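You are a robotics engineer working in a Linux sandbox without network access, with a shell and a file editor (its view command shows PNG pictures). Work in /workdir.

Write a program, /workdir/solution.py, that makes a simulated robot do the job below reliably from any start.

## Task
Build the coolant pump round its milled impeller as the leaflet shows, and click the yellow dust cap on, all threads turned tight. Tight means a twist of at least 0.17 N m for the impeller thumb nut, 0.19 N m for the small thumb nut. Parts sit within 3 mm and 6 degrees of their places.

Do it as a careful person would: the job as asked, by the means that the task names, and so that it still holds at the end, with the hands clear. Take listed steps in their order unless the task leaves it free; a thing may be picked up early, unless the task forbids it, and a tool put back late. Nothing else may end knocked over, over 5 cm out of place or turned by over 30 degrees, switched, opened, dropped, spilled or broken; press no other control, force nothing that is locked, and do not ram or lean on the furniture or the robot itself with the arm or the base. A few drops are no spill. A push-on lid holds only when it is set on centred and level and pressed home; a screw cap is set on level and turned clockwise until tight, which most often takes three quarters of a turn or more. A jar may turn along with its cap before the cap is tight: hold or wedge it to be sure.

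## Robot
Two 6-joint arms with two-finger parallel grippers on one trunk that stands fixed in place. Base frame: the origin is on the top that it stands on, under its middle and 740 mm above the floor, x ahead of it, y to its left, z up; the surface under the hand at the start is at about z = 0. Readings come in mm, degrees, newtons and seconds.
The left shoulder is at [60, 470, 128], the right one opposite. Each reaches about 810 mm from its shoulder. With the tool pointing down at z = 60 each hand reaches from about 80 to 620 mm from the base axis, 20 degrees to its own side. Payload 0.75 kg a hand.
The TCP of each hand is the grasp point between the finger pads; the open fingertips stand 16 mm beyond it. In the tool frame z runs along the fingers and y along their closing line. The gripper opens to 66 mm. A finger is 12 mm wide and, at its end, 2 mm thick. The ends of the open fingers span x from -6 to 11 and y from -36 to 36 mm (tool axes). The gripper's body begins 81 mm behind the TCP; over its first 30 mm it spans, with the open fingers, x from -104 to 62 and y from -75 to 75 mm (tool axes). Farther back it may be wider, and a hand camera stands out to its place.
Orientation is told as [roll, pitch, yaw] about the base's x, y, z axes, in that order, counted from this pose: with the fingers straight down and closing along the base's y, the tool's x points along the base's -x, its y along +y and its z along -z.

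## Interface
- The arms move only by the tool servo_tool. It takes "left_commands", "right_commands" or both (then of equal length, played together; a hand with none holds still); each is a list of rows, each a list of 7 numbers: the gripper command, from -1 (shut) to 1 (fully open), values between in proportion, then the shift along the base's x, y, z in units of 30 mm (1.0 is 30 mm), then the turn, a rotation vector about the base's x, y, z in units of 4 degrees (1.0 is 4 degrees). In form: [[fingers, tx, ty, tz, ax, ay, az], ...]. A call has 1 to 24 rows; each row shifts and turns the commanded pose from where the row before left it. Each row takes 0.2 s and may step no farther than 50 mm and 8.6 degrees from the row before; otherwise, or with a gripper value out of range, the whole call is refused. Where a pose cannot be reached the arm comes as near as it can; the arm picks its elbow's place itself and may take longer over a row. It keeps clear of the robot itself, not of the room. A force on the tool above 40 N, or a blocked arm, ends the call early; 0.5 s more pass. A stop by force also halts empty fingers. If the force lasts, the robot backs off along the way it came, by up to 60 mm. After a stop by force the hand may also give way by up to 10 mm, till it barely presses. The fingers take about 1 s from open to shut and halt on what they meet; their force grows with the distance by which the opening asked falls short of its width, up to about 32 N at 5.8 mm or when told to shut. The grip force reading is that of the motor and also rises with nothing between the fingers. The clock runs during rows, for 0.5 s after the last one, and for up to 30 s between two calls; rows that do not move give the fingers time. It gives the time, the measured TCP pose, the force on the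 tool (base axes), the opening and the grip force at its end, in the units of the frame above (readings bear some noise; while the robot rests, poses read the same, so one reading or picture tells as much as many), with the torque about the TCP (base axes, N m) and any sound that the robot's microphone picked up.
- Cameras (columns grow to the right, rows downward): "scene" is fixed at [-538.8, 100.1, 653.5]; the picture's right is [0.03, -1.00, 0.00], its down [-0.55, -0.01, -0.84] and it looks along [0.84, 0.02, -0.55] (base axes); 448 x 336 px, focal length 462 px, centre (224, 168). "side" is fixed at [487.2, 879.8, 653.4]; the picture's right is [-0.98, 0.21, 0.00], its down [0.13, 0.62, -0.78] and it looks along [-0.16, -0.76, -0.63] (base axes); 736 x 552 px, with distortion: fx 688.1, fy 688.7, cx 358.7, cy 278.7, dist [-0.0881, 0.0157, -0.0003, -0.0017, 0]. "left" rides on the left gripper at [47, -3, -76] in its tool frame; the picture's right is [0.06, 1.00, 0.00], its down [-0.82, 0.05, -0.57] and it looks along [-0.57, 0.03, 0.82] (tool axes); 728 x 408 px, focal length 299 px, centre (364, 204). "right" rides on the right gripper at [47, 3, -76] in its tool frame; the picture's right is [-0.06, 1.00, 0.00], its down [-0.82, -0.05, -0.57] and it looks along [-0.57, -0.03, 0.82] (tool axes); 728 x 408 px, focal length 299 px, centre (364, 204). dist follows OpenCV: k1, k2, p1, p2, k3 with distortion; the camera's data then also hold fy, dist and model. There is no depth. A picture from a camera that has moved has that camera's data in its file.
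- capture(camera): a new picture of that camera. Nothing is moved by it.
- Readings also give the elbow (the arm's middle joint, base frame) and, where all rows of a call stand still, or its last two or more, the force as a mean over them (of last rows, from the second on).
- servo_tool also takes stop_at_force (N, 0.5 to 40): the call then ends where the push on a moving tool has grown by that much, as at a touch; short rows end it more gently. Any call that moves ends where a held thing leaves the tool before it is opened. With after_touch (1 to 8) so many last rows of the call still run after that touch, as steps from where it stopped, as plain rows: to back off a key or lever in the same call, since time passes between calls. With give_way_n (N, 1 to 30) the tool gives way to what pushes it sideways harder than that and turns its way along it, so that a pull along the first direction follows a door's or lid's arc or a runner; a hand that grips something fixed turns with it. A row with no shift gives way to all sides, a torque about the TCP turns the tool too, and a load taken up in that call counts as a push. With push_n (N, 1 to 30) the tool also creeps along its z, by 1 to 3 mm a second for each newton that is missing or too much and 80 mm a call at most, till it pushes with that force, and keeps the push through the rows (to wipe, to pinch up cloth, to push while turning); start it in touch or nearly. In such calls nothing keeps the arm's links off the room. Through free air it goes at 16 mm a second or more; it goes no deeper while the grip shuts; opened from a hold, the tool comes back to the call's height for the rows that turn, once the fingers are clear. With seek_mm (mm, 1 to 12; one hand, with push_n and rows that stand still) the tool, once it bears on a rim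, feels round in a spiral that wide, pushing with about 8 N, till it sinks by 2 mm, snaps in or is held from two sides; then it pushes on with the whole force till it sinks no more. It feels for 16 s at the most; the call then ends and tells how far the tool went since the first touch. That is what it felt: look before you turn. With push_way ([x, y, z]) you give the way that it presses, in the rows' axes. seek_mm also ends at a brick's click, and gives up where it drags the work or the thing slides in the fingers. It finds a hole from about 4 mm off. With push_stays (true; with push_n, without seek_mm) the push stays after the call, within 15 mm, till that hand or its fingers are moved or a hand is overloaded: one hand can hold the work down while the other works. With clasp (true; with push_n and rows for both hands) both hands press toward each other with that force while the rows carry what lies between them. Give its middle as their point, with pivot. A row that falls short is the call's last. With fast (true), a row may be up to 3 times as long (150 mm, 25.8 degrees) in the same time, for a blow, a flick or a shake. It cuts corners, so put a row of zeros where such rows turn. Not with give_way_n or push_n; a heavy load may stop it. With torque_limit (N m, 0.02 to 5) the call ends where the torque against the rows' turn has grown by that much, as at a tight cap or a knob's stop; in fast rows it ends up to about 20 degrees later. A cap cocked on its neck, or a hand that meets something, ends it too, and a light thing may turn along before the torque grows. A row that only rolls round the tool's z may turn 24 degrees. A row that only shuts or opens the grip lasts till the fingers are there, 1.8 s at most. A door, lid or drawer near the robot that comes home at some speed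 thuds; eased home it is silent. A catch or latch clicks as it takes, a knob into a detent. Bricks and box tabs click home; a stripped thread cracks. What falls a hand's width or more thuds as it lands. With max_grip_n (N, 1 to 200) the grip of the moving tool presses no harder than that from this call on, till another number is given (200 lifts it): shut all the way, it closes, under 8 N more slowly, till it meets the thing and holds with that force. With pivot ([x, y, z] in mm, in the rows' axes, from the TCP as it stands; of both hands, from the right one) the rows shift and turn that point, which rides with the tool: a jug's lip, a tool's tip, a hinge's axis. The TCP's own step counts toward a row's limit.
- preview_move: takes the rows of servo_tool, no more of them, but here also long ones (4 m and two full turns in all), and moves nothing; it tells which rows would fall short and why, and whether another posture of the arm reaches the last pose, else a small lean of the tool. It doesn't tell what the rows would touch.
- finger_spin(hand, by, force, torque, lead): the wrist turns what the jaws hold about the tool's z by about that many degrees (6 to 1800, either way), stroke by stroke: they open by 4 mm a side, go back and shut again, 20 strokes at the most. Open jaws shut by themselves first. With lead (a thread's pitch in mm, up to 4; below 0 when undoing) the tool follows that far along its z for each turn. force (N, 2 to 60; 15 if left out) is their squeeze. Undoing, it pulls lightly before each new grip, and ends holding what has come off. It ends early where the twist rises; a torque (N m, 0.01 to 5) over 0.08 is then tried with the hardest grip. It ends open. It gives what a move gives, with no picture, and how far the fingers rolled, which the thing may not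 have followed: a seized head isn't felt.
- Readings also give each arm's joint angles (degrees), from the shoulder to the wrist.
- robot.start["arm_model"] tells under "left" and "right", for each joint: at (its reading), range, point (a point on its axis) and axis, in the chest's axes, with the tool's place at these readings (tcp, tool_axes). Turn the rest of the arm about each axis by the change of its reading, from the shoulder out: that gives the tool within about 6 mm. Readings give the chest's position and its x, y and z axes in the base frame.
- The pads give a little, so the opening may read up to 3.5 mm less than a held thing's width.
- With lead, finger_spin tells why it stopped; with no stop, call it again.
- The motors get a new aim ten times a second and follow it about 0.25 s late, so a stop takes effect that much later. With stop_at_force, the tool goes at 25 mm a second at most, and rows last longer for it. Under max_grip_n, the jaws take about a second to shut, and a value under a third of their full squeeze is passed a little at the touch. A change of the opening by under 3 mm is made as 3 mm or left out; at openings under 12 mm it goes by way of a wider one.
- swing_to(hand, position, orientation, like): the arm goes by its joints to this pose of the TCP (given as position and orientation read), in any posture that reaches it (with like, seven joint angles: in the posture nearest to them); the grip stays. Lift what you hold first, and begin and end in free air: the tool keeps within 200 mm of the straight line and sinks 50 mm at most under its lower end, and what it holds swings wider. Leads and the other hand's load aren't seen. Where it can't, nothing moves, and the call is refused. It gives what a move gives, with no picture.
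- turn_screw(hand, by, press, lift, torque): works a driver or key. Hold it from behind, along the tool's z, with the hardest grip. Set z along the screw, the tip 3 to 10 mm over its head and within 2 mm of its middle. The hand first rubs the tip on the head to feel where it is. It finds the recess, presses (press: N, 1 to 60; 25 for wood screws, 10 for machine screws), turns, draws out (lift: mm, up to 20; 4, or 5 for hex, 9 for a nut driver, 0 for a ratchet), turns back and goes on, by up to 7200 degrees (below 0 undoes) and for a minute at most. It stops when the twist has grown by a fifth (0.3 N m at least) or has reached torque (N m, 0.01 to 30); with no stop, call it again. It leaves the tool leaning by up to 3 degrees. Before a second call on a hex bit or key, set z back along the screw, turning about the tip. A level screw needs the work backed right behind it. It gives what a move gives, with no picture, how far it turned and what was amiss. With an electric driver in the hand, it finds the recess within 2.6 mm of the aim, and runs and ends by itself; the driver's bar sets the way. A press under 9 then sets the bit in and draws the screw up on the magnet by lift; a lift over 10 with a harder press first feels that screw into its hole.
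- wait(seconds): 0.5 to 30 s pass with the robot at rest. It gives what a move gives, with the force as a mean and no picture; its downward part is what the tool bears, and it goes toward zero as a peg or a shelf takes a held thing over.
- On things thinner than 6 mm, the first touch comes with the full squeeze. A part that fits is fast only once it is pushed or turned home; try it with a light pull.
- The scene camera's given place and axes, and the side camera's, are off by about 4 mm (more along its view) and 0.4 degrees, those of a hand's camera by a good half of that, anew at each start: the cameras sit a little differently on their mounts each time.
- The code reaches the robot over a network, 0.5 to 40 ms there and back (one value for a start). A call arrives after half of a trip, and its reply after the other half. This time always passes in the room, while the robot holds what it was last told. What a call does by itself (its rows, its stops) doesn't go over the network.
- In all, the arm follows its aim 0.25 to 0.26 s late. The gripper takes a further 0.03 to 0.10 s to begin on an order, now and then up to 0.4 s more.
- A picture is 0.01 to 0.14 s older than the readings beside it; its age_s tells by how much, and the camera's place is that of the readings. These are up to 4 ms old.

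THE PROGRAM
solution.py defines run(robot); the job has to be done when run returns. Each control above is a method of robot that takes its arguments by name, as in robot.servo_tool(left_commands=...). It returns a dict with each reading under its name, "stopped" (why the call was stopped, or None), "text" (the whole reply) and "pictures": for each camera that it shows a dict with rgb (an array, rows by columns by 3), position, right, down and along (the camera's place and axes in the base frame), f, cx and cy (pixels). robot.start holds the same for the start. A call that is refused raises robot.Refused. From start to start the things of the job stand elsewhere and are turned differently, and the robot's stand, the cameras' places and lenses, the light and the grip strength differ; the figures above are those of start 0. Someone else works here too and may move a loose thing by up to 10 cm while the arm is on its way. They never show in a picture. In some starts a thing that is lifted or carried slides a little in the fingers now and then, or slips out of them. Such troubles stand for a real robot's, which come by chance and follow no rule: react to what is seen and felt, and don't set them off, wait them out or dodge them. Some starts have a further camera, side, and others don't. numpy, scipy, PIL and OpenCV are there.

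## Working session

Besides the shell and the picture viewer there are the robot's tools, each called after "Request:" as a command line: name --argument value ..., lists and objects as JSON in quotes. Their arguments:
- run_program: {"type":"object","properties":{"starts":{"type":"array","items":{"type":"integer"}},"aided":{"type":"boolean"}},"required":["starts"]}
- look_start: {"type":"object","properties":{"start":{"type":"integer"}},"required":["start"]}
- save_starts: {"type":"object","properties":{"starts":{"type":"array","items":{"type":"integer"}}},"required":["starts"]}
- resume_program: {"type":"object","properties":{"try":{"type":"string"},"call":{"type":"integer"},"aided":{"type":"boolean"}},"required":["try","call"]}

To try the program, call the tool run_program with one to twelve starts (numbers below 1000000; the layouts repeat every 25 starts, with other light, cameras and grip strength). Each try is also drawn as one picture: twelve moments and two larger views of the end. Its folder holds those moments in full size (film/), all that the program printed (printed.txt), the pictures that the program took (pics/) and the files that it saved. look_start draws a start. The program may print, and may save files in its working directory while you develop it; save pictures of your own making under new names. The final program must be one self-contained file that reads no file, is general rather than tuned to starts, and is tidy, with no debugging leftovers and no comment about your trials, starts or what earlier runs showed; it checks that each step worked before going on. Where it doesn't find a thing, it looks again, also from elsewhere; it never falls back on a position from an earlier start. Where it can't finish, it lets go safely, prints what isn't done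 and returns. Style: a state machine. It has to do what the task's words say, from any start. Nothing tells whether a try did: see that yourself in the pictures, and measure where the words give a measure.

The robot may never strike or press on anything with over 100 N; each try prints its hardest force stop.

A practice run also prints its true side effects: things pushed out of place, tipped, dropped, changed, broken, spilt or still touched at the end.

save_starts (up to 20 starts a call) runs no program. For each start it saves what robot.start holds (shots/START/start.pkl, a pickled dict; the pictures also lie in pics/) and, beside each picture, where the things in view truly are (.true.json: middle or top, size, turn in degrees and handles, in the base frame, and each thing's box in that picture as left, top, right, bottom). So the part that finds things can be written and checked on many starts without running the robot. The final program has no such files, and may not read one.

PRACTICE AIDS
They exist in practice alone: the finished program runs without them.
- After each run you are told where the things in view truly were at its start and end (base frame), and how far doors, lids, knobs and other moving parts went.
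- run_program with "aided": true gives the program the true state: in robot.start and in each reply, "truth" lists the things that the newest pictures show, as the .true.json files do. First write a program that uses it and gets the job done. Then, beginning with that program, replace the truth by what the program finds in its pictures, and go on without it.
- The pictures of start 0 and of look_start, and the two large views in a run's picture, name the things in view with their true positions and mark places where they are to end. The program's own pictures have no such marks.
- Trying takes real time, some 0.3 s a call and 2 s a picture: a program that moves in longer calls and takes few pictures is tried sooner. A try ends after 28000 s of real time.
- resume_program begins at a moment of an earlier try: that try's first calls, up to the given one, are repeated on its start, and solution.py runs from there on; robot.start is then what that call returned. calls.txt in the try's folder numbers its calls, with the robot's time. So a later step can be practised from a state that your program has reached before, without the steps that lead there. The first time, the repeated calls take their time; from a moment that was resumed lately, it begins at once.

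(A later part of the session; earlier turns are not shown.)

```bash
cd /workdir; cat src/a_geom.py src/b_shape.py src/c_parts.py
```

```text
"""Builds the coolant pump with two soft arms, guided by the hand cameras.

Lengths are in mm, angles in degrees, poses are 4 x 4 matrices.
"""
import contextlib
import copy
import itertools
from collections import Counter

import cv2
import numpy as np
from scipy.linalg import block_diag
from scipy.spatial.transform import Rotation

# ------------------------------------------------------------------ geometry

DOWN = np.diag([-1.0, 1.0, -1.0])      # tool axes at roll = pitch = yaw = 0
UP = np.array([0.0, 0.0, 1.0])
norm = np.linalg.norm


def rot(vector):
    return cv2.Rodrigues(np.radians(np.asarray(vector, float)))[0]


def rot_z(angle):
    return rot([0, 0, angle])


def rotvec(matrix):
    return Rotation.from_matrix(matrix).as_rotvec(degrees=True)


def pose(position=(0, 0, 0), axes=None):
    result = np.eye(4)
    result[:3, 3] = position
    if axes is not None:
        result[:3, :3] = axes
    return result


def inverse(T):
    return pose(-T[:3, :3].T @ T[:3, 3], T[:3, :3].T)


def carry(T, points):
    return np.asarray(points, float) @ T[:3, :3].T + T[:3, 3]


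def nudge(T, step):
    """T moved by a shift and a turn that are given in its own axes."""
    return T @ pose(step[:3], rot(step[3:6]))


def step_between(A, B):
    D = inverse(A) @ B
    return np.r_[D[:3, 3], rotvec(D[:3, :3])]


def shifted(T, shift):
    return pose(T[:3, 3] + np.asarray(shift, float), T[:3, :3])


def polar(radius, angle, z=0.0):
    a = np.radians(angle)
    return np.array([radius * np.cos(a), radius * np.sin(a), z])


def bearing(vector):
    return float(np.degrees(np.arctan2(vector[1], vector[0])))


def wrap(angle, period=360.0):
    return (angle + period / 2) % period - period / 2


def tilt_of(T):
    return float(np.degrees(np.arccos(np.clip(T[2, 2], -1, 1))))


def righting(axis):
    """The least turn that makes an axis point straight up."""
    normal = np.cross(axis, UP)
    return rot(normal / max(norm(normal), 1e-9) * np.degrees(np.arctan2(norm(normal), axis[2])))


def level(T):
    return pose(T[:3, 3], righting(T[:3, 2]) @ T[:3, :3])


# -------------------------------------------------------------------- shapes

class Shape:
    """The edges that a part shows, and the solids that hide them. z is up, z = 0 its foot."""

    def __init__(self):
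        self.points = np.zeros((0, 3))
        self.tangents = np.zeros((0, 3))
        self.weights = np.zeros(0)
        self.walls = np.zeros((0, 6))       # x, y, z, radius, side, weight of a round wall's outline
        self.cylinders = []                 # x, y, outer radius, bore radius, foot, top
        self.boxes = []                     # x, y, turn, half length, half width, foot, top

    def _edge(self, points, tangents, weight):
        self.points = np.vstack([self.points, points])
        self.tangents = np.vstack([self.tangents, tangents])
        self.weights = np.r_[self.weights, np.full(len(points), weight)]

    def line(self, a, b, count, weight=1.0):
        a, b = np.array(a, float), np.array(b, float)
        along = (np.arange(count)[:, None] + 0.5) / count
        self._edge(a + (b - a) * along, np.tile((b - a) / norm(b - a), (count, 1)), weight)

    def outline(self, corners, count, weight=1.0):
        for a, b in zip(corners, corners[1:] + corners[:1]):
            self.line(a, b, count, weight)

    def circle(self, centre, radius, z, count, weight=1.0, arc=(0, 360)):
        a = np.radians(arc[0] + (arc[1] - arc[0]) * (np.arange(count) + 0.5) / count)
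        ring = np.c_[np.cos(a), np.sin(a), 0 * a]
        self._edge([centre[0], centre[1], z] + radius * ring, np.cross(UP, ring), weight)

    def wall(self, centre, radius, foot, top, count, weight=1.0, bore=0.0):
        heights = foot + (top - foot) * (np.arange(count) + 0.5) / max(count, 1)
        rows = [[centre[0], centre[1], z, radius, side, weight] for z in heights for side in (-1, 1)]
        self.walls = np.vstack([self.walls, *rows])
        self.cylinders.append((centre[0], centre[1], radius, bore, foot, top))

    def box(self, centre, turn, half_length, half_width, foot, top):
        self.boxes.append((centre[0], centre[1], turn, half_length, half_width, foot, top))

    def joined(self, other, turn=0.0, lift=0.0, at=(0, 0), weight=1.0):
        """This shape with another one standing on it."""
        T = pose([at[0], at[1], lift], rot_z(turn))
        both = Shape()
        both.points = np.vstack([self.points, carry(T, other.points)])
        both.tangents = np.vstack([self.tangents, other.tangents @ T[:3, :3].T])
        both.weights = np.r_[self.weights, other.weights * weight]
        walls = np.c_[carry(T, other.walls[:, :3]), other.walls[:, 3:] * [1, 1, weight]]
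        both.walls = np.vstack([self.walls, walls])
        both.cylinders = self.cylinders + [(*carry(T, [x, y, 0])[:2], r, bore, z0 + lift, z1 + lift)
                                           for x, y, r, bore, z0, z1 in other.cylinders]
        both.boxes = self.boxes + [(*carry(T, [x, y, 0])[:2], a + turn, hx, hy, z0 + lift, z1 + lift)
                                   for x, y, a, hx, hy, z0, z1 in other.boxes]
        return both

    def edges(self, eye):
        """Points, tangents and weights of all edges, with the outlines as seen from eye."""
        centre, radius, side = self.walls[:, :3], self.walls[:, 3], self.walls[:, 4]
        offset = eye[:2] - centre[:, :2]
        distance = np.maximum(norm(offset, axis=1), 1e-6)
        a = np.arctan2(offset[:, 1], offset[:, 0]) + side * np.arccos(np.minimum(radius / distance, 1))
        rim = centre + radius[:, None] * np.c_[np.cos(a), np.sin(a), 0 * a]
        return (np.vstack([self.points, rim]), np.vstack([self.tangents, np.tile(UP, (len(rim), 1))]),
                np.r_[self.weights, self.walls[:, 5] * (distance > 1.5 * radius)])

    def hides(self, points, eye, margin=-0.25):
        """Which points lie behind a solid, grown by margin, as seen from eye."""
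        ray = eye - points
        ray[np.abs(ray) < 1e-9] = 1e-9
        hidden = np.zeros(len(points), bool)

        def span(start, slope, low, high):
            a, b = (low - margin - start) / slope, (high + margin - start) / slope
            return np.maximum(np.minimum(a, b), 0), np.minimum(np.maximum(a, b), 1)

        flat = ray[:, :2]
        for x, y, radius, bore, foot, top in self.cylinders:
            t0, t1 = span(points[:, 2], ray[:, 2], foot, top)
            start = points[:, :2] - (x, y)
            nearest = np.clip(-(start * flat).sum(1) / (flat * flat).sum(1), t0, t1)
            r0, r1, least = (norm(start + flat * t[:, None], axis=1) for t in (t0, t1, nearest))
            hidden |= (t1 > t0) & (least < radius + margin) & (np.maximum(r0, r1) > bore - margin)
        for x, y, turn, half_length, half_width, foot, top in self.boxes:
            axes = rot_z(turn)
            start, slope = (points - (x, y, 0)) @ axes, ray @ axes + 1e-12
            spans = [span(start[:, i], slope[:, i], low, high) for i, (low, high) in
                     enumerate([(-half_length, half_length), (-half_width, half_width), (foot, top)])]
            hidden |= np.min([s[1] for s in spans], 0) > np.max([s[0] for s in spans], 0)
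        return hidden

    def gap(self, points):
        """How far each point lies from the nearest solid."""
        x, y, z = np.moveaxis(points, -1, 0)
        least = np.full(x.shape, 1e4)

        def outside(*beyond):
            return np.sqrt(sum(np.maximum(d, 0) ** 2 for d in beyond)) + np.minimum(np.max(beyond, 0), 0)

        for cx, cy, radius, bore, foot, top in self.cylinders:
            r = np.hypot(x - cx, y - cy)
            across = np.maximum(r - radius, bore - r) if bore else r - radius
            least = np.minimum(least, outside(across, np.maximum(foot - z, z - top)))
        for cx, cy, turn, half_length, half_width, foot, top in self.boxes:
            c, s, _ = polar(1, turn)
            u, v = c * (x - cx) + s * (y - cy), c * (y - cy) - s * (x - cx)
            least = np.minimum(least, outside(abs(u) - half_length, abs(v) - half_width, np.maximum(foot - z, z - top)))
        return least


# --------------------------------------------------------------------- parts

MOUNTS = {"left": pose([47, -3, -76], rot([-28.08, -26.44, 83.63])),      # the hand cameras in the tool frame
          "right": pose([47, 3, -76], rot([-26.86, -28.51, 90.21]))}
TIP = np.array([3.7, 0.0, 15.5])        # the middle between the fingertips in the tool frame


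def finger_points(points, width, side):
    return (np.array(points, float) + [0, width / 2, 0]) * [1, side, 1]


def fingers_shape(width):
    shape = Shape()
    for side in (-1, 1):
        shape.line(*finger_points([(8.5, 2.2, 16), (17.86, 21.7, -30)], width, side), 14)
        shape.line(*finger_points([(8.5, -0.04, 15.6), (-1, -0.14, 15.45)], width, side), 8)
        shape.line(*finger_points([(-1.2, -0.09, 15), (-21.38, 5.57, -40)], width, side), 14)
    return shape


def finger_outlines(width):
    blade = [(8.5, 2.2, 16), (8.6, 0, 15.6), (-1.2, -0.1, 15.4), (-32.4, 8.7, -70), (-32.4, 90, -70), (21.9, 30.2, -50)]
    knee = [(25.5, 14, -40), (25.5, 90, -40), (-32.4, 200, -70), (-32.4, 14, -70)]
    return [finger_points(points, width, side) for points in (blade, knee) for side in (-1, 1)]


def hand_balls(width):
    """Balls (x, y, z, radius) that fill the hand."""
    balls = [(x, y, -95, 20) for x in (-14, 14) for y in (-57, -28, 0, 28, 57)]
    balls += [(-78, 0, -110, 31), (-45, 0, -115, 22), (48, 0, -86, 17), (0, 0, -135, 35), (0, 0, -175, 35)]
    for z in (14.5, 11, 6, 0, -8, -17, -27, -38, -50, -64):
        back, front, inner, outer = (np.interp(-z, (-15.5, 30, 48), run) for run in
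                                     ((-1.2, -17.7, -25), (8.6, 17.9, 25), (0, 4.7, 6.5), (2.2, 21.7, 27)))
        radius = (outer - inner) / 2
        balls += [(x, side * (width / 2 + inner + radius), z, radius) for side in (-1, 1)
                  for x in np.linspace(back + 0.7 * radius, front - 0.7 * radius, 3)]
    return np.array(balls, float)


AXIS = (0, 0)
STUDS, STUD_CIRCLE, STUD_TOP = (90, 210, 330), 53.0, 101.0
HOLES, HOLE_CIRCLE = (150, 270), 52.0
PLATE, SHAFT_TOP = 39.0, 98.7
POCKETS, POCKET_FLOOR = (-25.0, 25.0), 4.0      # where the pins stand in their holder


def rectangle(x, y, z):
    return [(x, y, z), (-x, y, z), (-x, -y, z), (x, -y, z)]


def pedestal_shape():
    shape = Shape()
    shape.outline(rectangle(62, 64, PLATE), 14)
    shape.outline(rectangle(62, 64, 25), 6, 0.3)
    shape.outline(rectangle(79.5, 66.8, 6), 6, 0.3)
    shape.box(AXIS, 0, 62, 64, 25, PLATE)
    shape.box(AXIS, 0, 79.5, 66.8, 0, 6)
    for angle in HOLES:
        shape.circle(polar(HOLE_CIRCLE, angle), 4.2, PLATE, 10)
    for angle in STUDS:
        shape.wall(polar(STUD_CIRCLE, angle), 2.76, PLATE, STUD_TOP - 1, 8)
        shape.circle(polar(STUD_CIRCLE, angle), 2.0, STUD_TOP - 0.2, 6, 0.7)
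    shape.wall(AXIS, 5.9, PLATE, 57, 3)
    shape.circle(AXIS, 5.9, PLATE, 10, 0.5)
    shape.circle(AXIS, 5.9, 57, 10, 0.5)
    shape.wall(AXIS, 5.55, 57, 78, 3, 0.3)
    shape.wall(AXIS, 3.93, 78, SHAFT_TOP - 1, 3)
    shape.circle(AXIS, 3.0, SHAFT_TOP, 8)
    return shape


def ring_shape(radius, bore, foot, top, chamfer, rim=None):
    shape = Shape()
    shape.circle(AXIS, rim or radius, top - chamfer, 28)
    shape.circle(AXIS, bore, top, 16)
    shape.circle(AXIS, bore, foot, 16)
    shape.circle(AXIS, radius, foot + chamfer, 28, 0.5)
    shape.wall(AXIS, radius, foot + chamfer, top - chamfer, 2, bore=bore)
    return shape


def pin_shape():
    shape = Shape()
    shape.wall(AXIS, 3.95, 1, 39, 10)
    shape.circle(AXIS, 2.85, 40, 10)
    shape.circle(AXIS, 3.95, 1, 12, 0.7)
    return shape


def holder_shape():
    shape = Shape()
    shape.outline(rectangle(45, 18, 20), 10)
    shape.outline(rectangle(45, 18, 0), 6, 0.4)
    shape.box(AXIS, 0, 45, 18, 0, 20)
    for x in POCKETS:
        shape.circle((x, 0), 4.8, 20, 10, 0.3)
    return shape


def impeller_shape():
    shape = Shape()
    shape.circle(AXIS, 28, 2, 36, 0.7)
    shape.circle(AXIS, 10.5, 31, 24)
    shape.outline([polar(5.95, angle, 31) for angle in range(0, 360, 60)], 4)
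    shape.wall(AXIS, 28, 0, 2, 0)
    shape.wall(AXIS, 22, 2, 11, 0)
    shape.wall(AXIS, 10.5, 22, 31, 2, 0.5, bore=5)
    shape.wall(AXIS, 10.5, 11, 22, 0)
    return shape


def impeller_nut_shape():
    shape = Shape()
    shape.circle(AXIS, 10.9, 0, 24)
    for radius, foot, top, count in ((10.9, 0, 11.6, 3), (8, 11.6, 17.2, 0), (3, 17.2, 20.4, 0)):
        shape.wall(AXIS, radius, foot, top, count)
        shape.circle(AXIS, radius, top, int(2 * radius) + 4, 0.6)
    return shape


def eared_shape(ears, bore, top):
    """A disc with rounded ears, each given by its angle, reach, half width and hole."""
    shape, radius = Shape(), 38.0
    for (angle, reach, half, hole), (later, _, later_half, _) in zip(ears, ears[1:] + ears[:1]):
        arc = (angle + np.degrees(np.arcsin(half / radius)),
               angle + (later - angle) % 360 - np.degrees(np.arcsin(later_half / radius)))
        for z, count, weight in ((top, 8, 1.0), (0, 6, 0.4)):
            shape.circle(polar(reach, angle), half, z, count, weight, (angle - 90, angle + 90))
            shape.circle(AXIS, radius, z, 2 + int((arc[1] - arc[0]) / 12), weight, arc)
            for side in (polar(half, angle + 90), polar(half, angle - 90)):
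                shape.line(polar(37, angle, z) + side, polar(reach, angle, z) + side, count // 2, weight)
        shape.circle(polar(reach, angle), hole, top, 8)
        shape.wall(polar(reach, angle), half, 0, top, int(top // 12), 0.5, bore=hole)
        shape.box(polar((reach - hole + 35) / 2, angle), angle, (reach - hole - 35) / 2, half, 0, top)
    shape.wall(AXIS, radius, 0, top, int(top // 12), 0.5, bore=bore)
    return shape


def casing_shape():
    ears = [(angle, STUD_CIRCLE, 9.5, 3.5) for angle in STUDS] + [(angle, HOLE_CIRCLE, 9.0, 4.55) for angle in HOLES]
    shape = eared_shape(sorted(ears), 30, 40)
    shape.circle(AXIS, 30, 40, 30)
    shape.circle(AXIS, 30, 0, 20, 0.4)
    shape.box(polar(60, 30), 30, 22, 7, 13, 27)
    return shape


def cover_shape():
    shape = eared_shape([(angle, STUD_CIRCLE, 9.5, 3.5) for angle in STUDS], 12.75, 8)
    shape.wall(AXIS, 17.5, 8, 37.5, 4, 0.5, bore=12.75)
    shape.circle(AXIS, 17.5, 8, 16, 0.3)
    shape.circle(AXIS, 16.9, 38, 20, 0.5)
    shape.circle(AXIS, 12.75, 38, 20)
    return shape


def cap_shape():
    shape = Shape()
    shape.circle(AXIS, 20.4, 12, 36)
    shape.circle(AXIS, 20.4, 0, 36, 0.6)
    shape.wall(AXIS, 20.4, 0, 12, 2)
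    return shape


def leaflet_shape():
    """The leaflet's board; it stands on its lower edge and faces -y."""
    shape = Shape()
    shape.outline([(210, 0, 0), (-210, 0, 0), (-210, 0, 306), (210, 0, 306)], 16)
    return shape


TABLE, WHITE, BLACK, YELLOW, GREEN, BLUE = range(6)


class Kind:
    """A kind of part: its looks, its size and where the fingertips take it."""

    def __init__(self, name, shape, colours, radius, height, period=0, width=0, grip_z=0, squeeze=200, weight=0.2):
        self.name, self.shape, self.colours, self.radius, self.height = name, shape, colours, radius, height
        self.period = period        # the turn after which it looks the same; 0 for a round part
        self.width, self.grip_z, self.squeeze, self.weight = width, grip_z, squeeze, weight

    def balls(self):
        size = min(self.radius, self.height / 2)
        return np.array([(*polar(self.radius - size, angle, z), size) for angle in range(0, 360, 60)
                         for z in {size, self.height - size}])


SEAL = Kind("shaft seal", ring_shape(13.9, 6.3, 0, 9, 0.55), [BLACK], 14, 9, width=28, grip_z=2.5, squeeze=12)
SPACER = Kind("bronze spacer", ring_shape(10.35, 6.2, 0, 9, 0.65), [YELLOW, WHITE], 10.5, 9, width=21, grip_z=2.5)
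PIN = Kind("dowel pin", pin_shape(), [WHITE], 4, 40, width=8, grip_z=26)
IMPELLER = Kind("impeller", impeller_shape(), [WHITE], 28, 31, 60, width=19.5, grip_z=23, weight=0.5)
IMPELLER_NUT = Kind("impeller thumb nut", impeller_nut_shape(), [BLACK], 11, 21, width=22, grip_z=3.5)
CASING = Kind("casing", casing_shape(), [BLUE], 64, 40, 360, width=8, grip_z=29, weight=3.5)
COVER = Kind("inlet cover", cover_shape(), [WHITE], 62.5, 38, 120, width=35, grip_z=22, weight=2.5)
NUT = Kind("small thumb nut", ring_shape(12.2, 3.2, 5.0, 16, 0.4, 11.9), [YELLOW, WHITE], 12.5, 16, width=25, grip_z=7.5)
CAP = Kind("dust cap", cap_shape(), [YELLOW], 20.5, 13, width=41, grip_z=4, squeeze=12)
HOLDER = Kind("dowel holder", holder_shape(), [WHITE], 48, 20, 180)
LOOSE = (SEAL, SPACER, IMPELLER, IMPELLER_NUT, CASING, COVER, NUT, CAP, HOLDER)
```

```bash
cd /workdir; cat src/d_vision.py
```

```text
# -------------------------------------------------------------------- vision

class Picture:
    """One camera picture, with the means to fit shapes to it. Poses here are in the camera's frame."""

    BINS = 8

    def __init__(self, data):
        self.rgb = np.ascontiguousarray(data["rgb"][:, :, :3], np.uint8)
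        self.height, self.width = self.rgb.shape[:2]
        self.focal = np.array([data["f"], data.get("fy", data["f"])])
        self.centre = np.array([data["cx"], data["cy"]]) - 0.5
        if data.get("dist") is not None:
            K = np.diag([*self.focal, 1.0])
            K[:2, 2] = self.centre
            self.rgb = cv2.undistort(self.rgb, K, np.array(data["dist"], float))
        axes = np.array([data["right"], data["down"], data["along"]], float).T
        self.camera = pose(data["position"], Rotation.from_matrix(axes).as_matrix())
        self.doubt = (5, 0.5, 0.5)      # how far the table's height and its two tilts may differ as seen from there
        self.free = np.ones((self.height, self.width), np.uint8)
        lab = cv2.cvtColor(self.rgb.astype(np.float32) / 255, cv2.COLOR_RGB2Lab)
        self.tone = np.dstack([cv2.GaussianBlur(lab[:, :, 0], (0, 0), 0.5),
                               1.5 * cv2.GaussianBlur(lab[:, :, 1:], (0, 0), 0.8)])
        self._edge_maps = self._colours = None

    def project(self, points):
        return points[..., :2] / np.maximum(points[..., 2:], 1.0) * self.focal + self.centre

    def ray(self, pixel):
        return np.r_[(np.asarray(pixel, float) - self.centre) / self.focal, 1.0]

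    def on_plane(self, pixel, z):
        """Where the ray of a pixel meets the level plane at height z."""
        ray = self.camera[:3, :3] @ self.ray(pixel)
        return self.camera[:3, 3] + ray * (z - self.camera[2, 3]) / min(ray[2], -1e-3)

    def scale_at(self, points):
        """Pixels a mm at points of the room."""
        return self.focal[0] / np.maximum(carry(inverse(self.camera), points)[..., 2], 60)

    def shows(self, pixels, border=2):
        u, v = np.round(pixels).astype(int).T
        inside = (u >= border) & (v >= border) & (u < self.width - border) & (v < self.height - border)
        return inside & (self.free[np.clip(v, 0, self.height - 1), np.clip(u, 0, self.width - 1)] > 0)

    @staticmethod
    def sample(image, pixels):
        pixels = np.asarray(pixels, np.float32)
        return cv2.remap(image, pixels[..., 0], pixels[..., 1], cv2.INTER_LINEAR, borderMode=cv2.BORDER_REPLICATE)

    @property
    def colours(self):
        """Each pixel's colour by name, told from how it differs from the wooden table's."""
        if self._colours is None:
            logs = np.log(cv2.GaussianBlur(self.rgb.astype(np.float32), (0, 0), 0.7) + 12)
            tones = logs.mean(2), logs[..., 0] - logs[..., 1], logs[..., 2] - logs[..., 1]
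            wood = (tones[0] > 4.1) & (abs(tones[1] - 0.26) < 0.19) & (abs(tones[2] + 0.32) < 0.24) & (self.free > 0)
            light, red, blue = (tone - np.median(tone[wood] if wood.any() else tone) for tone in tones)
            grey = (blue - red > 0.15) | (red < -0.085)
            self._colours = np.select(
                [(red < -0.2) & (blue > 0.42) | (red < -0.3) & (blue > 0.2), (red < -0.27) & (blue > -0.1), (blue < -0.13) & (red < 0.12),
                 grey & (light < -0.4) | (light < -1.0), grey], [BLUE, GREEN, YELLOW, BLACK, WHITE], TABLE).astype(np.uint8)
        return self._colours

    def colours_at(self, pixels):
        """The colours at those pixels that the picture shows."""
        u, v = np.round(pixels[self.shows(pixels, 0)]).astype(int).T
        return self.colours[v, u]

    def visible_edges(self, shape, T, screens=(), clip=True):
        """Edge points of a shape that nothing hides: their numbers, places, pixels, normals and weights."""
        eye = inverse(T)[:3, 3]
        points, tangents, weights = shape.edges(eye)
        seen = carry(T, points)
        pixels = self.project(seen)
        keep = (weights > 0) & (seen[:, 2] > 15) & ~shape.hides(points, eye)
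        if clip:
            keep &= self.shows(pixels)
        for other, U in screens:
            back = inverse(U)
            keep &= ~other.hides(carry(back, seen), back[:3, 3], margin=1.0)
        along = self.project(seen + 0.1 * tangents @ T[:3, :3].T) - pixels
        along /= np.maximum(norm(along, axis=1, keepdims=True), 1e-9)
        normals = np.c_[-along[:, 1], along[:, 0]]
        return np.flatnonzero(keep), points[keep], pixels[keep], normals[keep], weights[keep]

    def find_edges(self, pixels, normals, reach):
        """Along each normal, the offset, strength and brightness step of the likeliest edge."""
        steps = np.arange(-np.ceil(reach) - 1, np.ceil(reach) + 1.01, 0.5)
        line = pixels[:, None] + normals[:, None] * steps[None, :, None]
        side = np.c_[normals[:, 1], -normals[:, 0]][:, None]
        profile = sum(self.sample(self.tone, line + k * side) for k in (-0.8, 0, 0.8)) / 3
        change = profile[:, 2:] - profile[:, :-2]
        slope = norm(change, axis=2)
        before, middle, after = slope[:, :-2], slope[:, 1:-1], slope[:, 2:]
        worth = middle * ((middle >= before) & (middle >= after)) * np.exp(-0.5 * (steps[2:-2] / reach) ** 2)
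        rows, best = np.arange(len(pixels)), worth.argmax(1)
        before, middle, after = before[rows, best], middle[rows, best], after[rows, best]
        offset = steps[2:-2][best] + 0.25 * np.clip((after - before) / np.maximum(2 * middle - before - after, 1e-6), -1, 1)
        strength = np.where(worth[rows, best] > 0, middle, 0)
        return offset, strength, change[rows, best + 1, 0] / np.maximum(middle, 1e-6)

    def fit(self, shape, T, spread, reaches=(4, 2.5, 1.5, 1.5), screens=(), axes=np.eye(3)):
        """Moves a shape from T till its edges lie on the picture's.

        spread is how far it may lie from T: three shifts and three turns, in a frame where it has the given axes.
        """
        change = block_diag(axes, axes, 1)
        stiffness = change.T @ np.diag(1 / np.r_[spread, 0.25] ** 2) @ change
        prior, glow, result = T, 0.0, Fit(T, 0.0, 0, stiffness[:6, :6])
        for reach in reaches:
            _, points, pixels, normals, weights = self.visible_edges(shape, T, screens)
            if len(points) < 8:
                return Fit(T, 0.0, 0, stiffness[:6, :6])
            offset, strength, brighter = self.find_edges(pixels, normals, reach)
            found = pixels + normals * offset[:, None]
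            trust = weights * strength ** 2 / (strength ** 2 + 3.0 ** 2)
            for scale in (reach / 2, reach / 3, reach / 4):
                seen = carry(T, points)
                now = self.project(seen)
                miss = ((found - now) * normals).sum(1) + glow * brighter
                pull = np.c_[normals * self.focal, -((now - self.centre) * normals).sum(1)] / seen[:, 2:] @ T[:3, :3]
                J = np.c_[pull, np.cross(points, pull) * np.pi / 180, -brighter]
                w = trust / (1 + (miss / scale) ** 2) ** 2 / 0.5 ** 2
                H = J.T @ (J * w[:, None]) + stiffness
                step = np.linalg.solve(H, J.T @ (w * miss) - stiffness @ np.r_[step_between(prior, T), glow])
                T, glow = nudge(T, step), glow + step[6]
            hit = trust * np.exp(-0.5 * (miss / 0.7) ** 2)
            result = Fit(T, hit.sum() / weights.sum(), weights.sum(), np.linalg.inv(np.linalg.inv(H)[:6, :6]))
        return result

    def edge_maps(self):
        """For each direction, how much of an edge runs that way at or near each pixel."""
        if self._edge_maps is None:
            gx, gy = (cv2.Sobel(self.tone, cv2.CV_32F, *d, scale=1 / 8) for d in ((1, 0), (0, 1)))
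            xx, xy, yy = (gx * gx).sum(2), (gx * gy).sum(2), (gy * gy).sum(2)
            maps = []
            for a in np.arange(self.BINS) * np.pi / self.BINS:
                c, s = np.float32(np.cos(a)), np.float32(np.sin(a))
                across = np.maximum(c * c * xx + 2 * c * s * xy + s * s * yy, 0)
                clean = np.maximum(across - 3 * (xx + yy - across), 0)
                maps.append(cv2.GaussianBlur(clean / (clean + 3.0 ** 2), (0, 0), 1.0))
            maps = np.array(maps)
            self._edge_maps = np.where(self.free > 0, maps, np.float32(0.15))
        return self._edge_maps

    def slide(self, shape, T, reach, screens=()):
        """Slides a shape in its own x-y plane, by up to reach pixels, to where most edges agree."""
        _, points, pixels, normals, weights = self.visible_edges(shape, T, screens, clip=False)
        if len(points) < 8:
            return 0.0, T
        maps = self.edge_maps()
        bins = np.round(np.arctan2(normals[:, 1], normals[:, 0]) / np.pi * self.BINS).astype(int) % self.BINS
        reach = int(reach)
        total = np.full((2 * reach + 1, 2 * reach + 1), 0.15 * weights.sum(), np.float32)
        for (u, v), k, weight in zip(np.round(pixels).astype(int) - reach, bins, weights):
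            u0, v0, u1, v1 = max(u, 0), max(v, 0), min(u + 2 * reach + 1, self.width), min(v + 2 * reach + 1, self.height)
            if u1 > u0 and v1 > v0:
                total[v0 - v:v1 - v, u0 - u:u1 - u] += weight * (maps[k, v0:v1, u0:u1] - 0.15)
        dv, du = np.unravel_index(total.argmax(), total.shape)
        inside = self.shows(pixels, 0)
        middle = carry(T, points[inside].mean(0) if inside.any() else points.mean(0))
        ray = self.ray(self.project(middle) + (du - reach, dv - reach))
        facing = ray @ T[:3, 2]
        if facing * (middle @ T[:3, 2]) <= 1e-3:
            return 0.0, T
        return float(total.max() / weights.sum()), shifted(T, ray * (middle @ T[:3, 2]) / facing - middle)

    def search(self, shape, T, spread, reach, turns=(0,), screens=(), tries=3):
        """The best fit of a shape that lies up to reach pixels from T, turned by one of turns."""
        starts = sorted((self.slide(shape, T @ pose(axes=rot_z(turn)), reach, screens) for turn in turns),
                        key=lambda start: -start[0])
        return max((self.fit(shape, U, spread, screens=screens) for _, U in starts[:tries]), key=lambda f: f.worth)


class Fit:
    """A fitted pose, the share and the number of edge points that bear it out, and its sureness."""

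    def __init__(self, T, share, count, information):
        self.T, self.share, self.count, self.information = T, share, count, information
        self.worth = share * count / (count + 15)
```

```bash
cd /workdir; cat src/e_arm.py
```

```text
# ---------------------------------------------------------------------- arms

def spin(axis, angles):
    """Turns about the y (1) or z (2) axis, for an array of angles."""
    i, j = (axis + 1) % 3, (axis + 2) % 3
    a = np.radians(angles)
    R = np.zeros(a.shape + (3, 3))
    R[..., axis, axis] = 1
    R[..., i, i] = R[..., j, j] = np.cos(a)
    R[..., j, i] = np.sin(a)
    R[..., i, j] = -np.sin(a)
    return R


class Linkage:
    """An arm's ideal geometry. Its angles are waist, shoulder, elbow, roll, pitch and twist."""

    def __init__(self, model, chest):
        points = np.array(model["point"], float)
        self.shoulder = points[1] + chest
        upper = points[3] - points[1]
        self.upper = rot([0, -model["at"][1], 0]) @ [np.hypot(*upper[:2]) * np.sign(model["at"][1] + 11.2), 0, upper[2]]
        self.fore, self.hand = norm(points[5] - points[3]), norm(model["tcp"] - points[5])

    def joints(self, angles):
        """The elbow, the wrist and the tool's pose, for one set of angles or many."""
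        a = np.moveaxis(np.asarray(angles, float), -1, 0)
        waist = spin(2, a[0])
        forearm = waist @ spin(1, a[1] + a[2])
        elbow = self.shoulder + waist @ spin(1, a[1]) @ self.upper
        wrist = elbow + self.fore * forearm[..., 2]
        T = np.zeros(a[0].shape + (4, 4))
        T[..., :3, :3] = forearm @ spin(2, a[3]) @ spin(1, a[4]) @ spin(2, a[5])
        T[..., :3, 3], T[..., 3, 3] = wrist + self.hand * T[..., :3, 2], 1
        return elbow, wrist, T

    def forward(self, angles):
        return self.joints(angles)[2]

    def solve(self, T):
        """The angles for one pose or many; out of reach, the arm is stretched toward it."""
        x, y, z = np.moveaxis(T[..., :3, 3] - self.hand * T[..., :3, 2] - self.shoulder, -1, 0)
        span, upper, crook = np.sqrt(x * x + y * y + z * z), norm(self.upper), bearing(self.upper[::-2])
        bend = np.arccos(np.clip((span ** 2 - upper ** 2 - self.fore ** 2) / (2 * upper * self.fore), -1, 1))
        lean = np.arctan2(np.hypot(x, y), z) - np.arctan2(self.fore * np.sin(bend), upper + self.fore * np.cos(bend))
        waist, shoulder, elbow = np.degrees(np.arctan2(y, x)), np.degrees(lean) - crook, np.degrees(bend) + crook
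        R = np.swapaxes(spin(2, waist) @ spin(1, shoulder + elbow), -1, -2) @ T[..., :3, :3]
        wrist = np.degrees([np.arctan2(R[..., 1, 2], R[..., 0, 2]), np.arccos(np.clip(R[..., 2, 2], -1, 1)),
                            np.arctan2(R[..., 2, 1], -R[..., 2, 0])])
        return np.stack([waist, shoulder, elbow, *wrist], -1)


class Calibration:
    """A Kalman filter that learns, from pictures of the pedestal, where it stands and how the arms err.

    For each arm: six offsets of the joints, six of its foot, and six for the coarseness of the present
    readings. Then the pedestal's x, y and turn.
    """

    COARSE = 0.045
    SPREAD = [1.0, 0.5, 0.5, 2.0, 2.0, 4.0] + [1.2, 1.2, 1.0, 0.2, 0.2, 0.2] + [COARSE] * 6
    DRIFT = [0.01] * 6 + [0.03] * 3 + [0.005] * 3 + [0] * 6

    def __init__(self):
        self.state = np.zeros(39)
        self.doubt = np.diag(np.r_[self.SPREAD, self.SPREAD, 50, 50, 20] ** 2)

    def errors(self, arm, state=None):
        part = (self.state if state is None else state)[18 * arm.number:]
        foot = pose(arm.linkage.shoulder)
        return part[:6] + part[12:18], nudge(foot, part[6:12]) @ inverse(foot)

    def pedestal(self, state=None):
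        x, y, turn = (self.state if state is None else state)[36:]
        return pose([x, y, 0], rot_z(turn))

    def forget(self, numbers, values, spreads):
        self.state[numbers] = values
        self.doubt[numbers, :] = self.doubt[:, numbers] = 0
        self.doubt[numbers, numbers] = np.square(spreads)

    def pedestal_anew(self, T):
        self.forget([36, 37, 38], [T[0, 3], T[1, 3], bearing(T[:3, 0])], [50, 50, 20])

    def pedestal_nudged(self):
        self.doubt[36:, 36:] += np.diag([0.8, 0.8, 0.4]) ** 2

    def joints_moved(self, arm, moved):
        self.forget(18 * arm.number + 12 + np.flatnonzero(moved), 0, self.COARSE)

    def learn(self, arm, fit, gate):
        """Takes in a fit of the pedestal, unless it is too unlikely. Tells whether it did."""
        def miss(state):
            offsets, foot = self.errors(arm, state)
            camera = foot @ arm.linkage.forward(arm.angles + offsets) @ arm.mount
            return step_between(fit.T, inverse(camera) @ self.pedestal(state))

        noise = 2 * np.linalg.inv(fit.information) + np.diag([0.12, 0.12, 0.2, 0.06, 0.06, 0.04]) ** 2
        doubt = self.doubt + np.diag(np.r_[self.DRIFT, self.DRIFT, 0.05, 0.05, 0.03] ** 2)
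        state, J = self.state, np.zeros((6, 39))
        for _ in range(3):
            now = miss(state)
            for i in np.r_[18 * arm.number + np.arange(18), 36:39]:
                J[:, i] = (miss(state + 0.01 * (np.arange(39) == i)) - now) / 0.01
            news, weight = J @ (state - self.state) - now, np.linalg.inv(J @ doubt @ J.T + noise)
            gain = doubt @ J.T @ weight
            state = self.state + gain @ news
        if news @ weight @ news > gate:
            return False
        self.state, self.doubt = state, doubt - gain @ J @ doubt
        self.doubt = (self.doubt + self.doubt.T) / 2
        return True


class Trouble(Exception):
    """A move did not go as it should."""


class Dropped(Trouble):
    """The load has left the fingers."""


class Arm:
    """One arm. Poses are true ones, as far as the calibration knows; angles are those of the motors.

    A soft joint with friction rests off its aim: by its droop, and by its play times slack, which is
    1 or -1 after it has moved, less after its aim has turned back, and more while it presses on something.
    """

    FINE = np.array([0.04, 0.08, 0.05, 0.04, 0.04, 0.12])
    LOWEST = np.array([-172, -100, 30, -170, 10, -168])
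    HIGHEST = np.array([172, 68, 168, 170, 122, 168])
    OPEN = 66.0

    def __init__(self, robot, hand, calibration):
        self.robot, self.hand, self.calibration = robot, hand, calibration
        self.number = list(MOUNTS).index(hand)
        self.linkage = Linkage(robot.start["arm_model"][hand], np.array(robot.start["chest position"], float))
        self.angles, self.trim = np.zeros(6), np.zeros(6)       # trim is what the model of the droop misses
        self.opening, self.mount, self.calibrated = self.OPEN, MOUNTS[hand], False
        self.load, self.held = None, None       # the thing in the fingers, and its pose in the tool frame
        self.take_readings(robot.start)
        self.aim, self.adrift = self.angles + self.droop(self.angles), True

    def take_readings(self, reply):
        axes = Rotation.from_euler("xyz", reply[self.hand + "_orientation"], degrees=True).as_matrix() @ DOWN
        before, self.angles = self.angles, self.linkage.solve(pose(reply[self.hand + "_position"], axes))
        self.calibration.joints_moved(self, np.abs(self.angles - before) > self.FINE)
        self.width, self.reply = reply[self.hand + "_width"], reply

    def pose_at(self, angles):
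        offsets, foot = self.calibration.errors(self)
        return foot @ self.linkage.forward(angles + offsets)

    def angles_for(self, T):
        offsets, foot = self.calibration.errors(self)
        return self.linkage.solve(inverse(foot) @ T) - offsets

    def allows(self, angles):
        return ((angles > self.LOWEST) & (angles < self.HIGHEST)).all(-1)

    @property
    def pose(self):
        return self.pose_at(self.angles)

    def miss(self, T, point):
        """The way from a point of the tool to where it is at pose T."""
        return carry(T, point) - carry(self.pose, point)

    @property
    def torque(self):
        """The twist with which the hand's load resists a clockwise turn."""
        return -float(np.dot(self.reply[self.hand + "_wrist_torque"], self.linkage.forward(self.angles)[:3, 2]))

    def heard(self, sound):
        return any(line.startswith("heard") and sound in line for line in self.reply["text"].splitlines())

    @property
    def push(self):
        """The force with which the hand presses down."""
        return self.reply[self.hand + "_ft_force"][2]

    def droop(self, angles):
        elbow, wrist, T = self.linkage.joints(angles)
        elbow, wrist, tool = (norm((point - self.linkage.shoulder)[:2]) for point in (elbow, wrist, T[:3, 3]))
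        elbow *= np.sign(angles[1] + bearing(self.linkage.upper[::-2]))
        weight = self.load.kind.weight if self.load else 0
        return np.array([0, -0.0026 * wrist - weight * tool / 2300,
                         -0.00155 * (wrist - elbow) - weight * (tool - elbow) / 4000, 0, 0.05, 0])

    def play(self, angles):
        radius = norm((self.linkage.joints(angles)[1] - self.linkage.shoulder)[:2])
        return np.array([0.12, 0.25 + 0.0018 * radius, 0.5, 0.11, 0.26, 0.16])

    def aim_for(self, angles, slack):
        return angles + self.droop(angles) + self.trim + slack * self.play(angles)

    @property
    def slack(self):
        return (self.aim - self.aim_for(self.angles, 0)) / self.play(self.angles)

    def balls(self, angles, width, load=True):
        """The middles and radii of balls that fill the arm, the hand and its load, for a list of angles."""
        offsets, foot = self.calibration.errors(self)
        elbow, wrist, T = self.linkage.joints(np.asarray(angles) + offsets)
        hand = hand_balls(width)
        if load and self.load:
            part = self.load.kind.balls()
            hand = np.vstack([hand, np.c_[carry(self.held, part[:, :3]), part[:, 3]]])
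        along = np.linspace(0, 1, 6)[:, None]
        middles = np.concatenate([hand[:, :3] @ np.swapaxes(T[:, :3, :3], 1, 2) + T[:, None, :3, 3],
                                  elbow[:, None] * (1 - along) + wrist[:, None] * along], 1)
        return carry(foot, middles), np.r_[hand[:, 3], np.full(6, 38.0)]

    def look(self):
        return self.mounted(Picture(self.robot.capture(camera=self.hand)["pictures"][self.hand]))

    def mounted(self, picture):
        """Gives a picture of this hand's camera its place, and masks the fingers."""
        picture.camera, picture.doubt = self.pose @ self.mount, (2, 0.4, 0.4) if self.calibrated else (15, 4, 4)
        covered = np.zeros_like(picture.free)
        for outline in finger_outlines(self.width):
            cv2.fillPoly(covered, [np.round(picture.project(carry(inverse(self.mount), outline))).astype(np.int32)], 1)
        picture.free = 1 - cv2.dilate(covered, np.ones((7, 7), np.uint8))
        return picture

    def find_mount(self, picture):
        """Finds from the fingers' outlines how the camera sits on the hand."""
        fit = picture.fit(fingers_shape(self.width), inverse(MOUNTS[self.hand]), (2, 2, 2, 0.25, 0.25, 0.25),
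                          reaches=(20, 10, 5, 2.5, 1.5))
        if fit.share > 0.7:
            self.mount = inverse(fit.T)
        return fit.share > 0.7

    def anchor(self):
        """Makes the robot's aim known again after a call that ended early. The hand has to be in free air."""
        if self.adrift:
            aim = self.aim_for(self.angles, 0)
            T = self.linkage.forward(aim)
            orientation = Rotation.from_matrix(T[:3, :3] @ DOWN).as_euler("xyz", degrees=True)
            try:
                reply = self.robot.swing_to(hand=self.hand, position=T[:3, 3].tolist(), orientation=orientation.tolist(),
                                            like=list(self.reply[self.hand + "_joint angles"]))
            except self.robot.Refused:
                return
            self.take_readings(reply)
            self.aim, self.adrift = aim, bool(reply["stopped"])

    def rows(self, aims):
        poses = self.linkage.forward(np.array(aims))
        return [[self.opening / 33 - 1, *((B[:3, 3] - A[:3, 3]) / 30).tolist(),
                 *(rotvec(B[:3, :3] @ A[:3, :3].T) / 4).tolist()] for A, B in zip(poses, poses[1:])]

    def reaches(self, poses):
        """Asks the robot whether it can go through these poses."""
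        rows = self.rows([self.aim, *(self.angles_for(T) for T in poses)])
        return "fall short" not in self.robot.preview_move(**{self.hand + "_commands": rows})["text"]

    def send(self, aims, told=np.zeros(6), way=np.zeros(6), **options):
        """Takes the aim through a list of angles, so that the joints move as told, at last in the given way.

        Tells whether the call ran to its end.
        """
        start = self.angles
        reply = self.robot.servo_tool(**{self.hand + "_commands": self.rows([self.aim, *aims])}, **options)
        self.take_readings(reply)
        self.calibration.joints_moved(self, np.abs(told) > self.FINE)
        if reply["stopped"] or "short by" in reply["text"]:
            note("  stopped:", reply["stopped"] or reply["text"][reply["text"].index("short by") - 150:][:250], level=2 if options else 0)  #dbg
            self.aim, self.adrift = self.angles, True
            self.check_load()
            return False
        JOINTS.append((SPY.n, self.hand, self.aim, aims[-1], start, self.angles, told, self.trim, self.droop(self.angles), self.reply[self.hand + "_ft_force"], len(aims)))  #dbg
        self.aim = aims[-1]
        free = (np.abs(told) > 0.1) & (np.abs(self.angles - start - told) < 0.4 * np.abs(told))
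        limit = 0.1 + 0.4 * self.play(self.angles)
        self.trim = np.clip(self.trim + free * (self.aim - self.aim_for(self.angles, way)), -limit, limit)
        self.check_load()
        return True

    def check_load(self):
        if self.load and (self.width < 0.4 * self.load.kind.width or "held thing left" in (self.reply["stopped"] or "")):
            raise Dropped(f"the {self.load.kind.name} has slipped out of the fingers")

    def bridge(self, start, end, shift=46, turn=8):
        """Angles from start to end that lie a row apart at most."""
        step = step_between(*self.linkage.forward(np.array([start, end])))
        return list(np.linspace(start, end, int(max(norm(step[:3]) / shift, norm(step[3:]) / turn)) + 2)[1:])

    def follow(self, path):
        """Takes the joints through a list of angles, making up for the play wherever one turns back."""
        path = list(path)
        while path:
            start, slack, reached, aims = self.angles, np.clip(self.slack, -1, 1), self.angles, []
            while path and len(aims) < 20:
                step = path.pop(0) - reached
                moving = np.abs(step) > self.FINE
                slack, reached = np.where(moving, np.sign(step), slack), reached + step * moving
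                aims += self.bridge(aims[-1] if aims else self.aim, self.aim_for(reached, slack))
            if not self.send(aims[:24], reached - start, slack):
                return False
        return True

    def sweep(self, stations):
        """A smooth list of angles through the stations, a row apart."""
        stations = np.array([self.angles, *stations])
        fine = np.vstack([np.linspace(a, b, 12, endpoint=False) for a, b in zip(stations, stations[1:])] + [stations[-1]])
        poses = self.linkage.forward(fine)
        shifts = norm(np.diff(poses[:, :3, 3], axis=0), axis=1)
        turns = norm(rotvec(poses[1:, :3, :3] @ np.swapaxes(poses[:-1, :3, :3], 1, 2)), axis=1)
        rows = np.r_[0, np.cumsum(np.maximum(shifts / 40, turns / 7) + 1e-9)]
        marks = np.linspace(0, 1, int(rows[-1]) + 3)
        marks = rows[-1] * np.interp(marks, (0, marks[1], marks[-2], 1), (0, marks[1] / 2, (marks[-2] + 1) / 2, 1))
        return np.array([np.interp(marks[1:], rows, column) for column in fine.T]).T

    def glide(self, T, pace=12.0):
        """Goes to a pose along a straight line, by pace mm a row."""
        start = self.pose
        step = step_between(start, T)
        count = int(max(norm(step[:3]) / pace, norm(step[3:]) / 6)) + 1
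        return self.follow([self.angles_for(nudge(start, step * (k + 1) / count)) for k in range(count)])

    def rise(self, height, pace=10.0):
        """Goes straight up till the tool is that high."""
        goal = shifted(self.pose, [0, 0, height - self.pose[2, 3]])
        for _ in range(3):
            if self.pose[2, 3] < height - 5:
                self.glide(goal, pace)

    def creep(self, step, pace=3.0):
        """Shifts the tool without turning it. Only the waist's play is made up for, so that this
        is exact as long as the tool goes on sinking."""
        goal = self.angles_for(shifted(self.pose, step))
        now, then = self.linkage.forward(np.array([self.angles, goal]))[:, :3, 3]
        step, told, slack = then - now, goal - self.angles, self.slack[0]
        if abs(told[0]) > self.FINE[0] and np.sign(told[0]) * slack < 1:
            step += np.cross(UP, now - self.linkage.shoulder) * np.radians((np.sign(told[0]) - slack) * self.play(goal)[0])
        start, count = self.linkage.forward(self.aim), min(int(norm(step) / pace) + 1, 24)
        return self.send([self.linkage.solve(shifted(start, step * (k + 1) / count)) for k in range(count)],
                         told, np.sign(told))

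    def ease(self):
        """Takes back so much of the aim that the tool no longer presses."""
        self.send(self.bridge(self.aim, self.aim_for(self.angles, np.clip(self.slack, -0.9, 0.9)), shift=4))

    def twist(self, by, pace=23.0, **options):
        """Turns the last joint alone, by pace degrees a row; clockwise from above is positive."""
        calls = int(abs(by) / pace / 23) + 1
        turn = np.array([0, 0, 0, 0, 0, by / calls])
        return all(self.send(np.linspace(self.aim, self.aim + turn, int(abs(turn[5]) / pace) + 2)[1:], turn, np.sign(turn), **options)
                   for _ in range(calls))

    def seek(self, force):
        """Lets the robot feel round for the hole beneath the load, and push it in."""
        self.send([self.aim], push_n=force, seek_mm=3, push_way=[0, 0, -1])
        self.aim, self.adrift = self.aim_for(self.angles, 0), True

    def grip(self, opening, force=200):
        self.opening = float(np.clip(opening, 0, self.OPEN))
        self.send([self.aim], max_grip_n=force)
```

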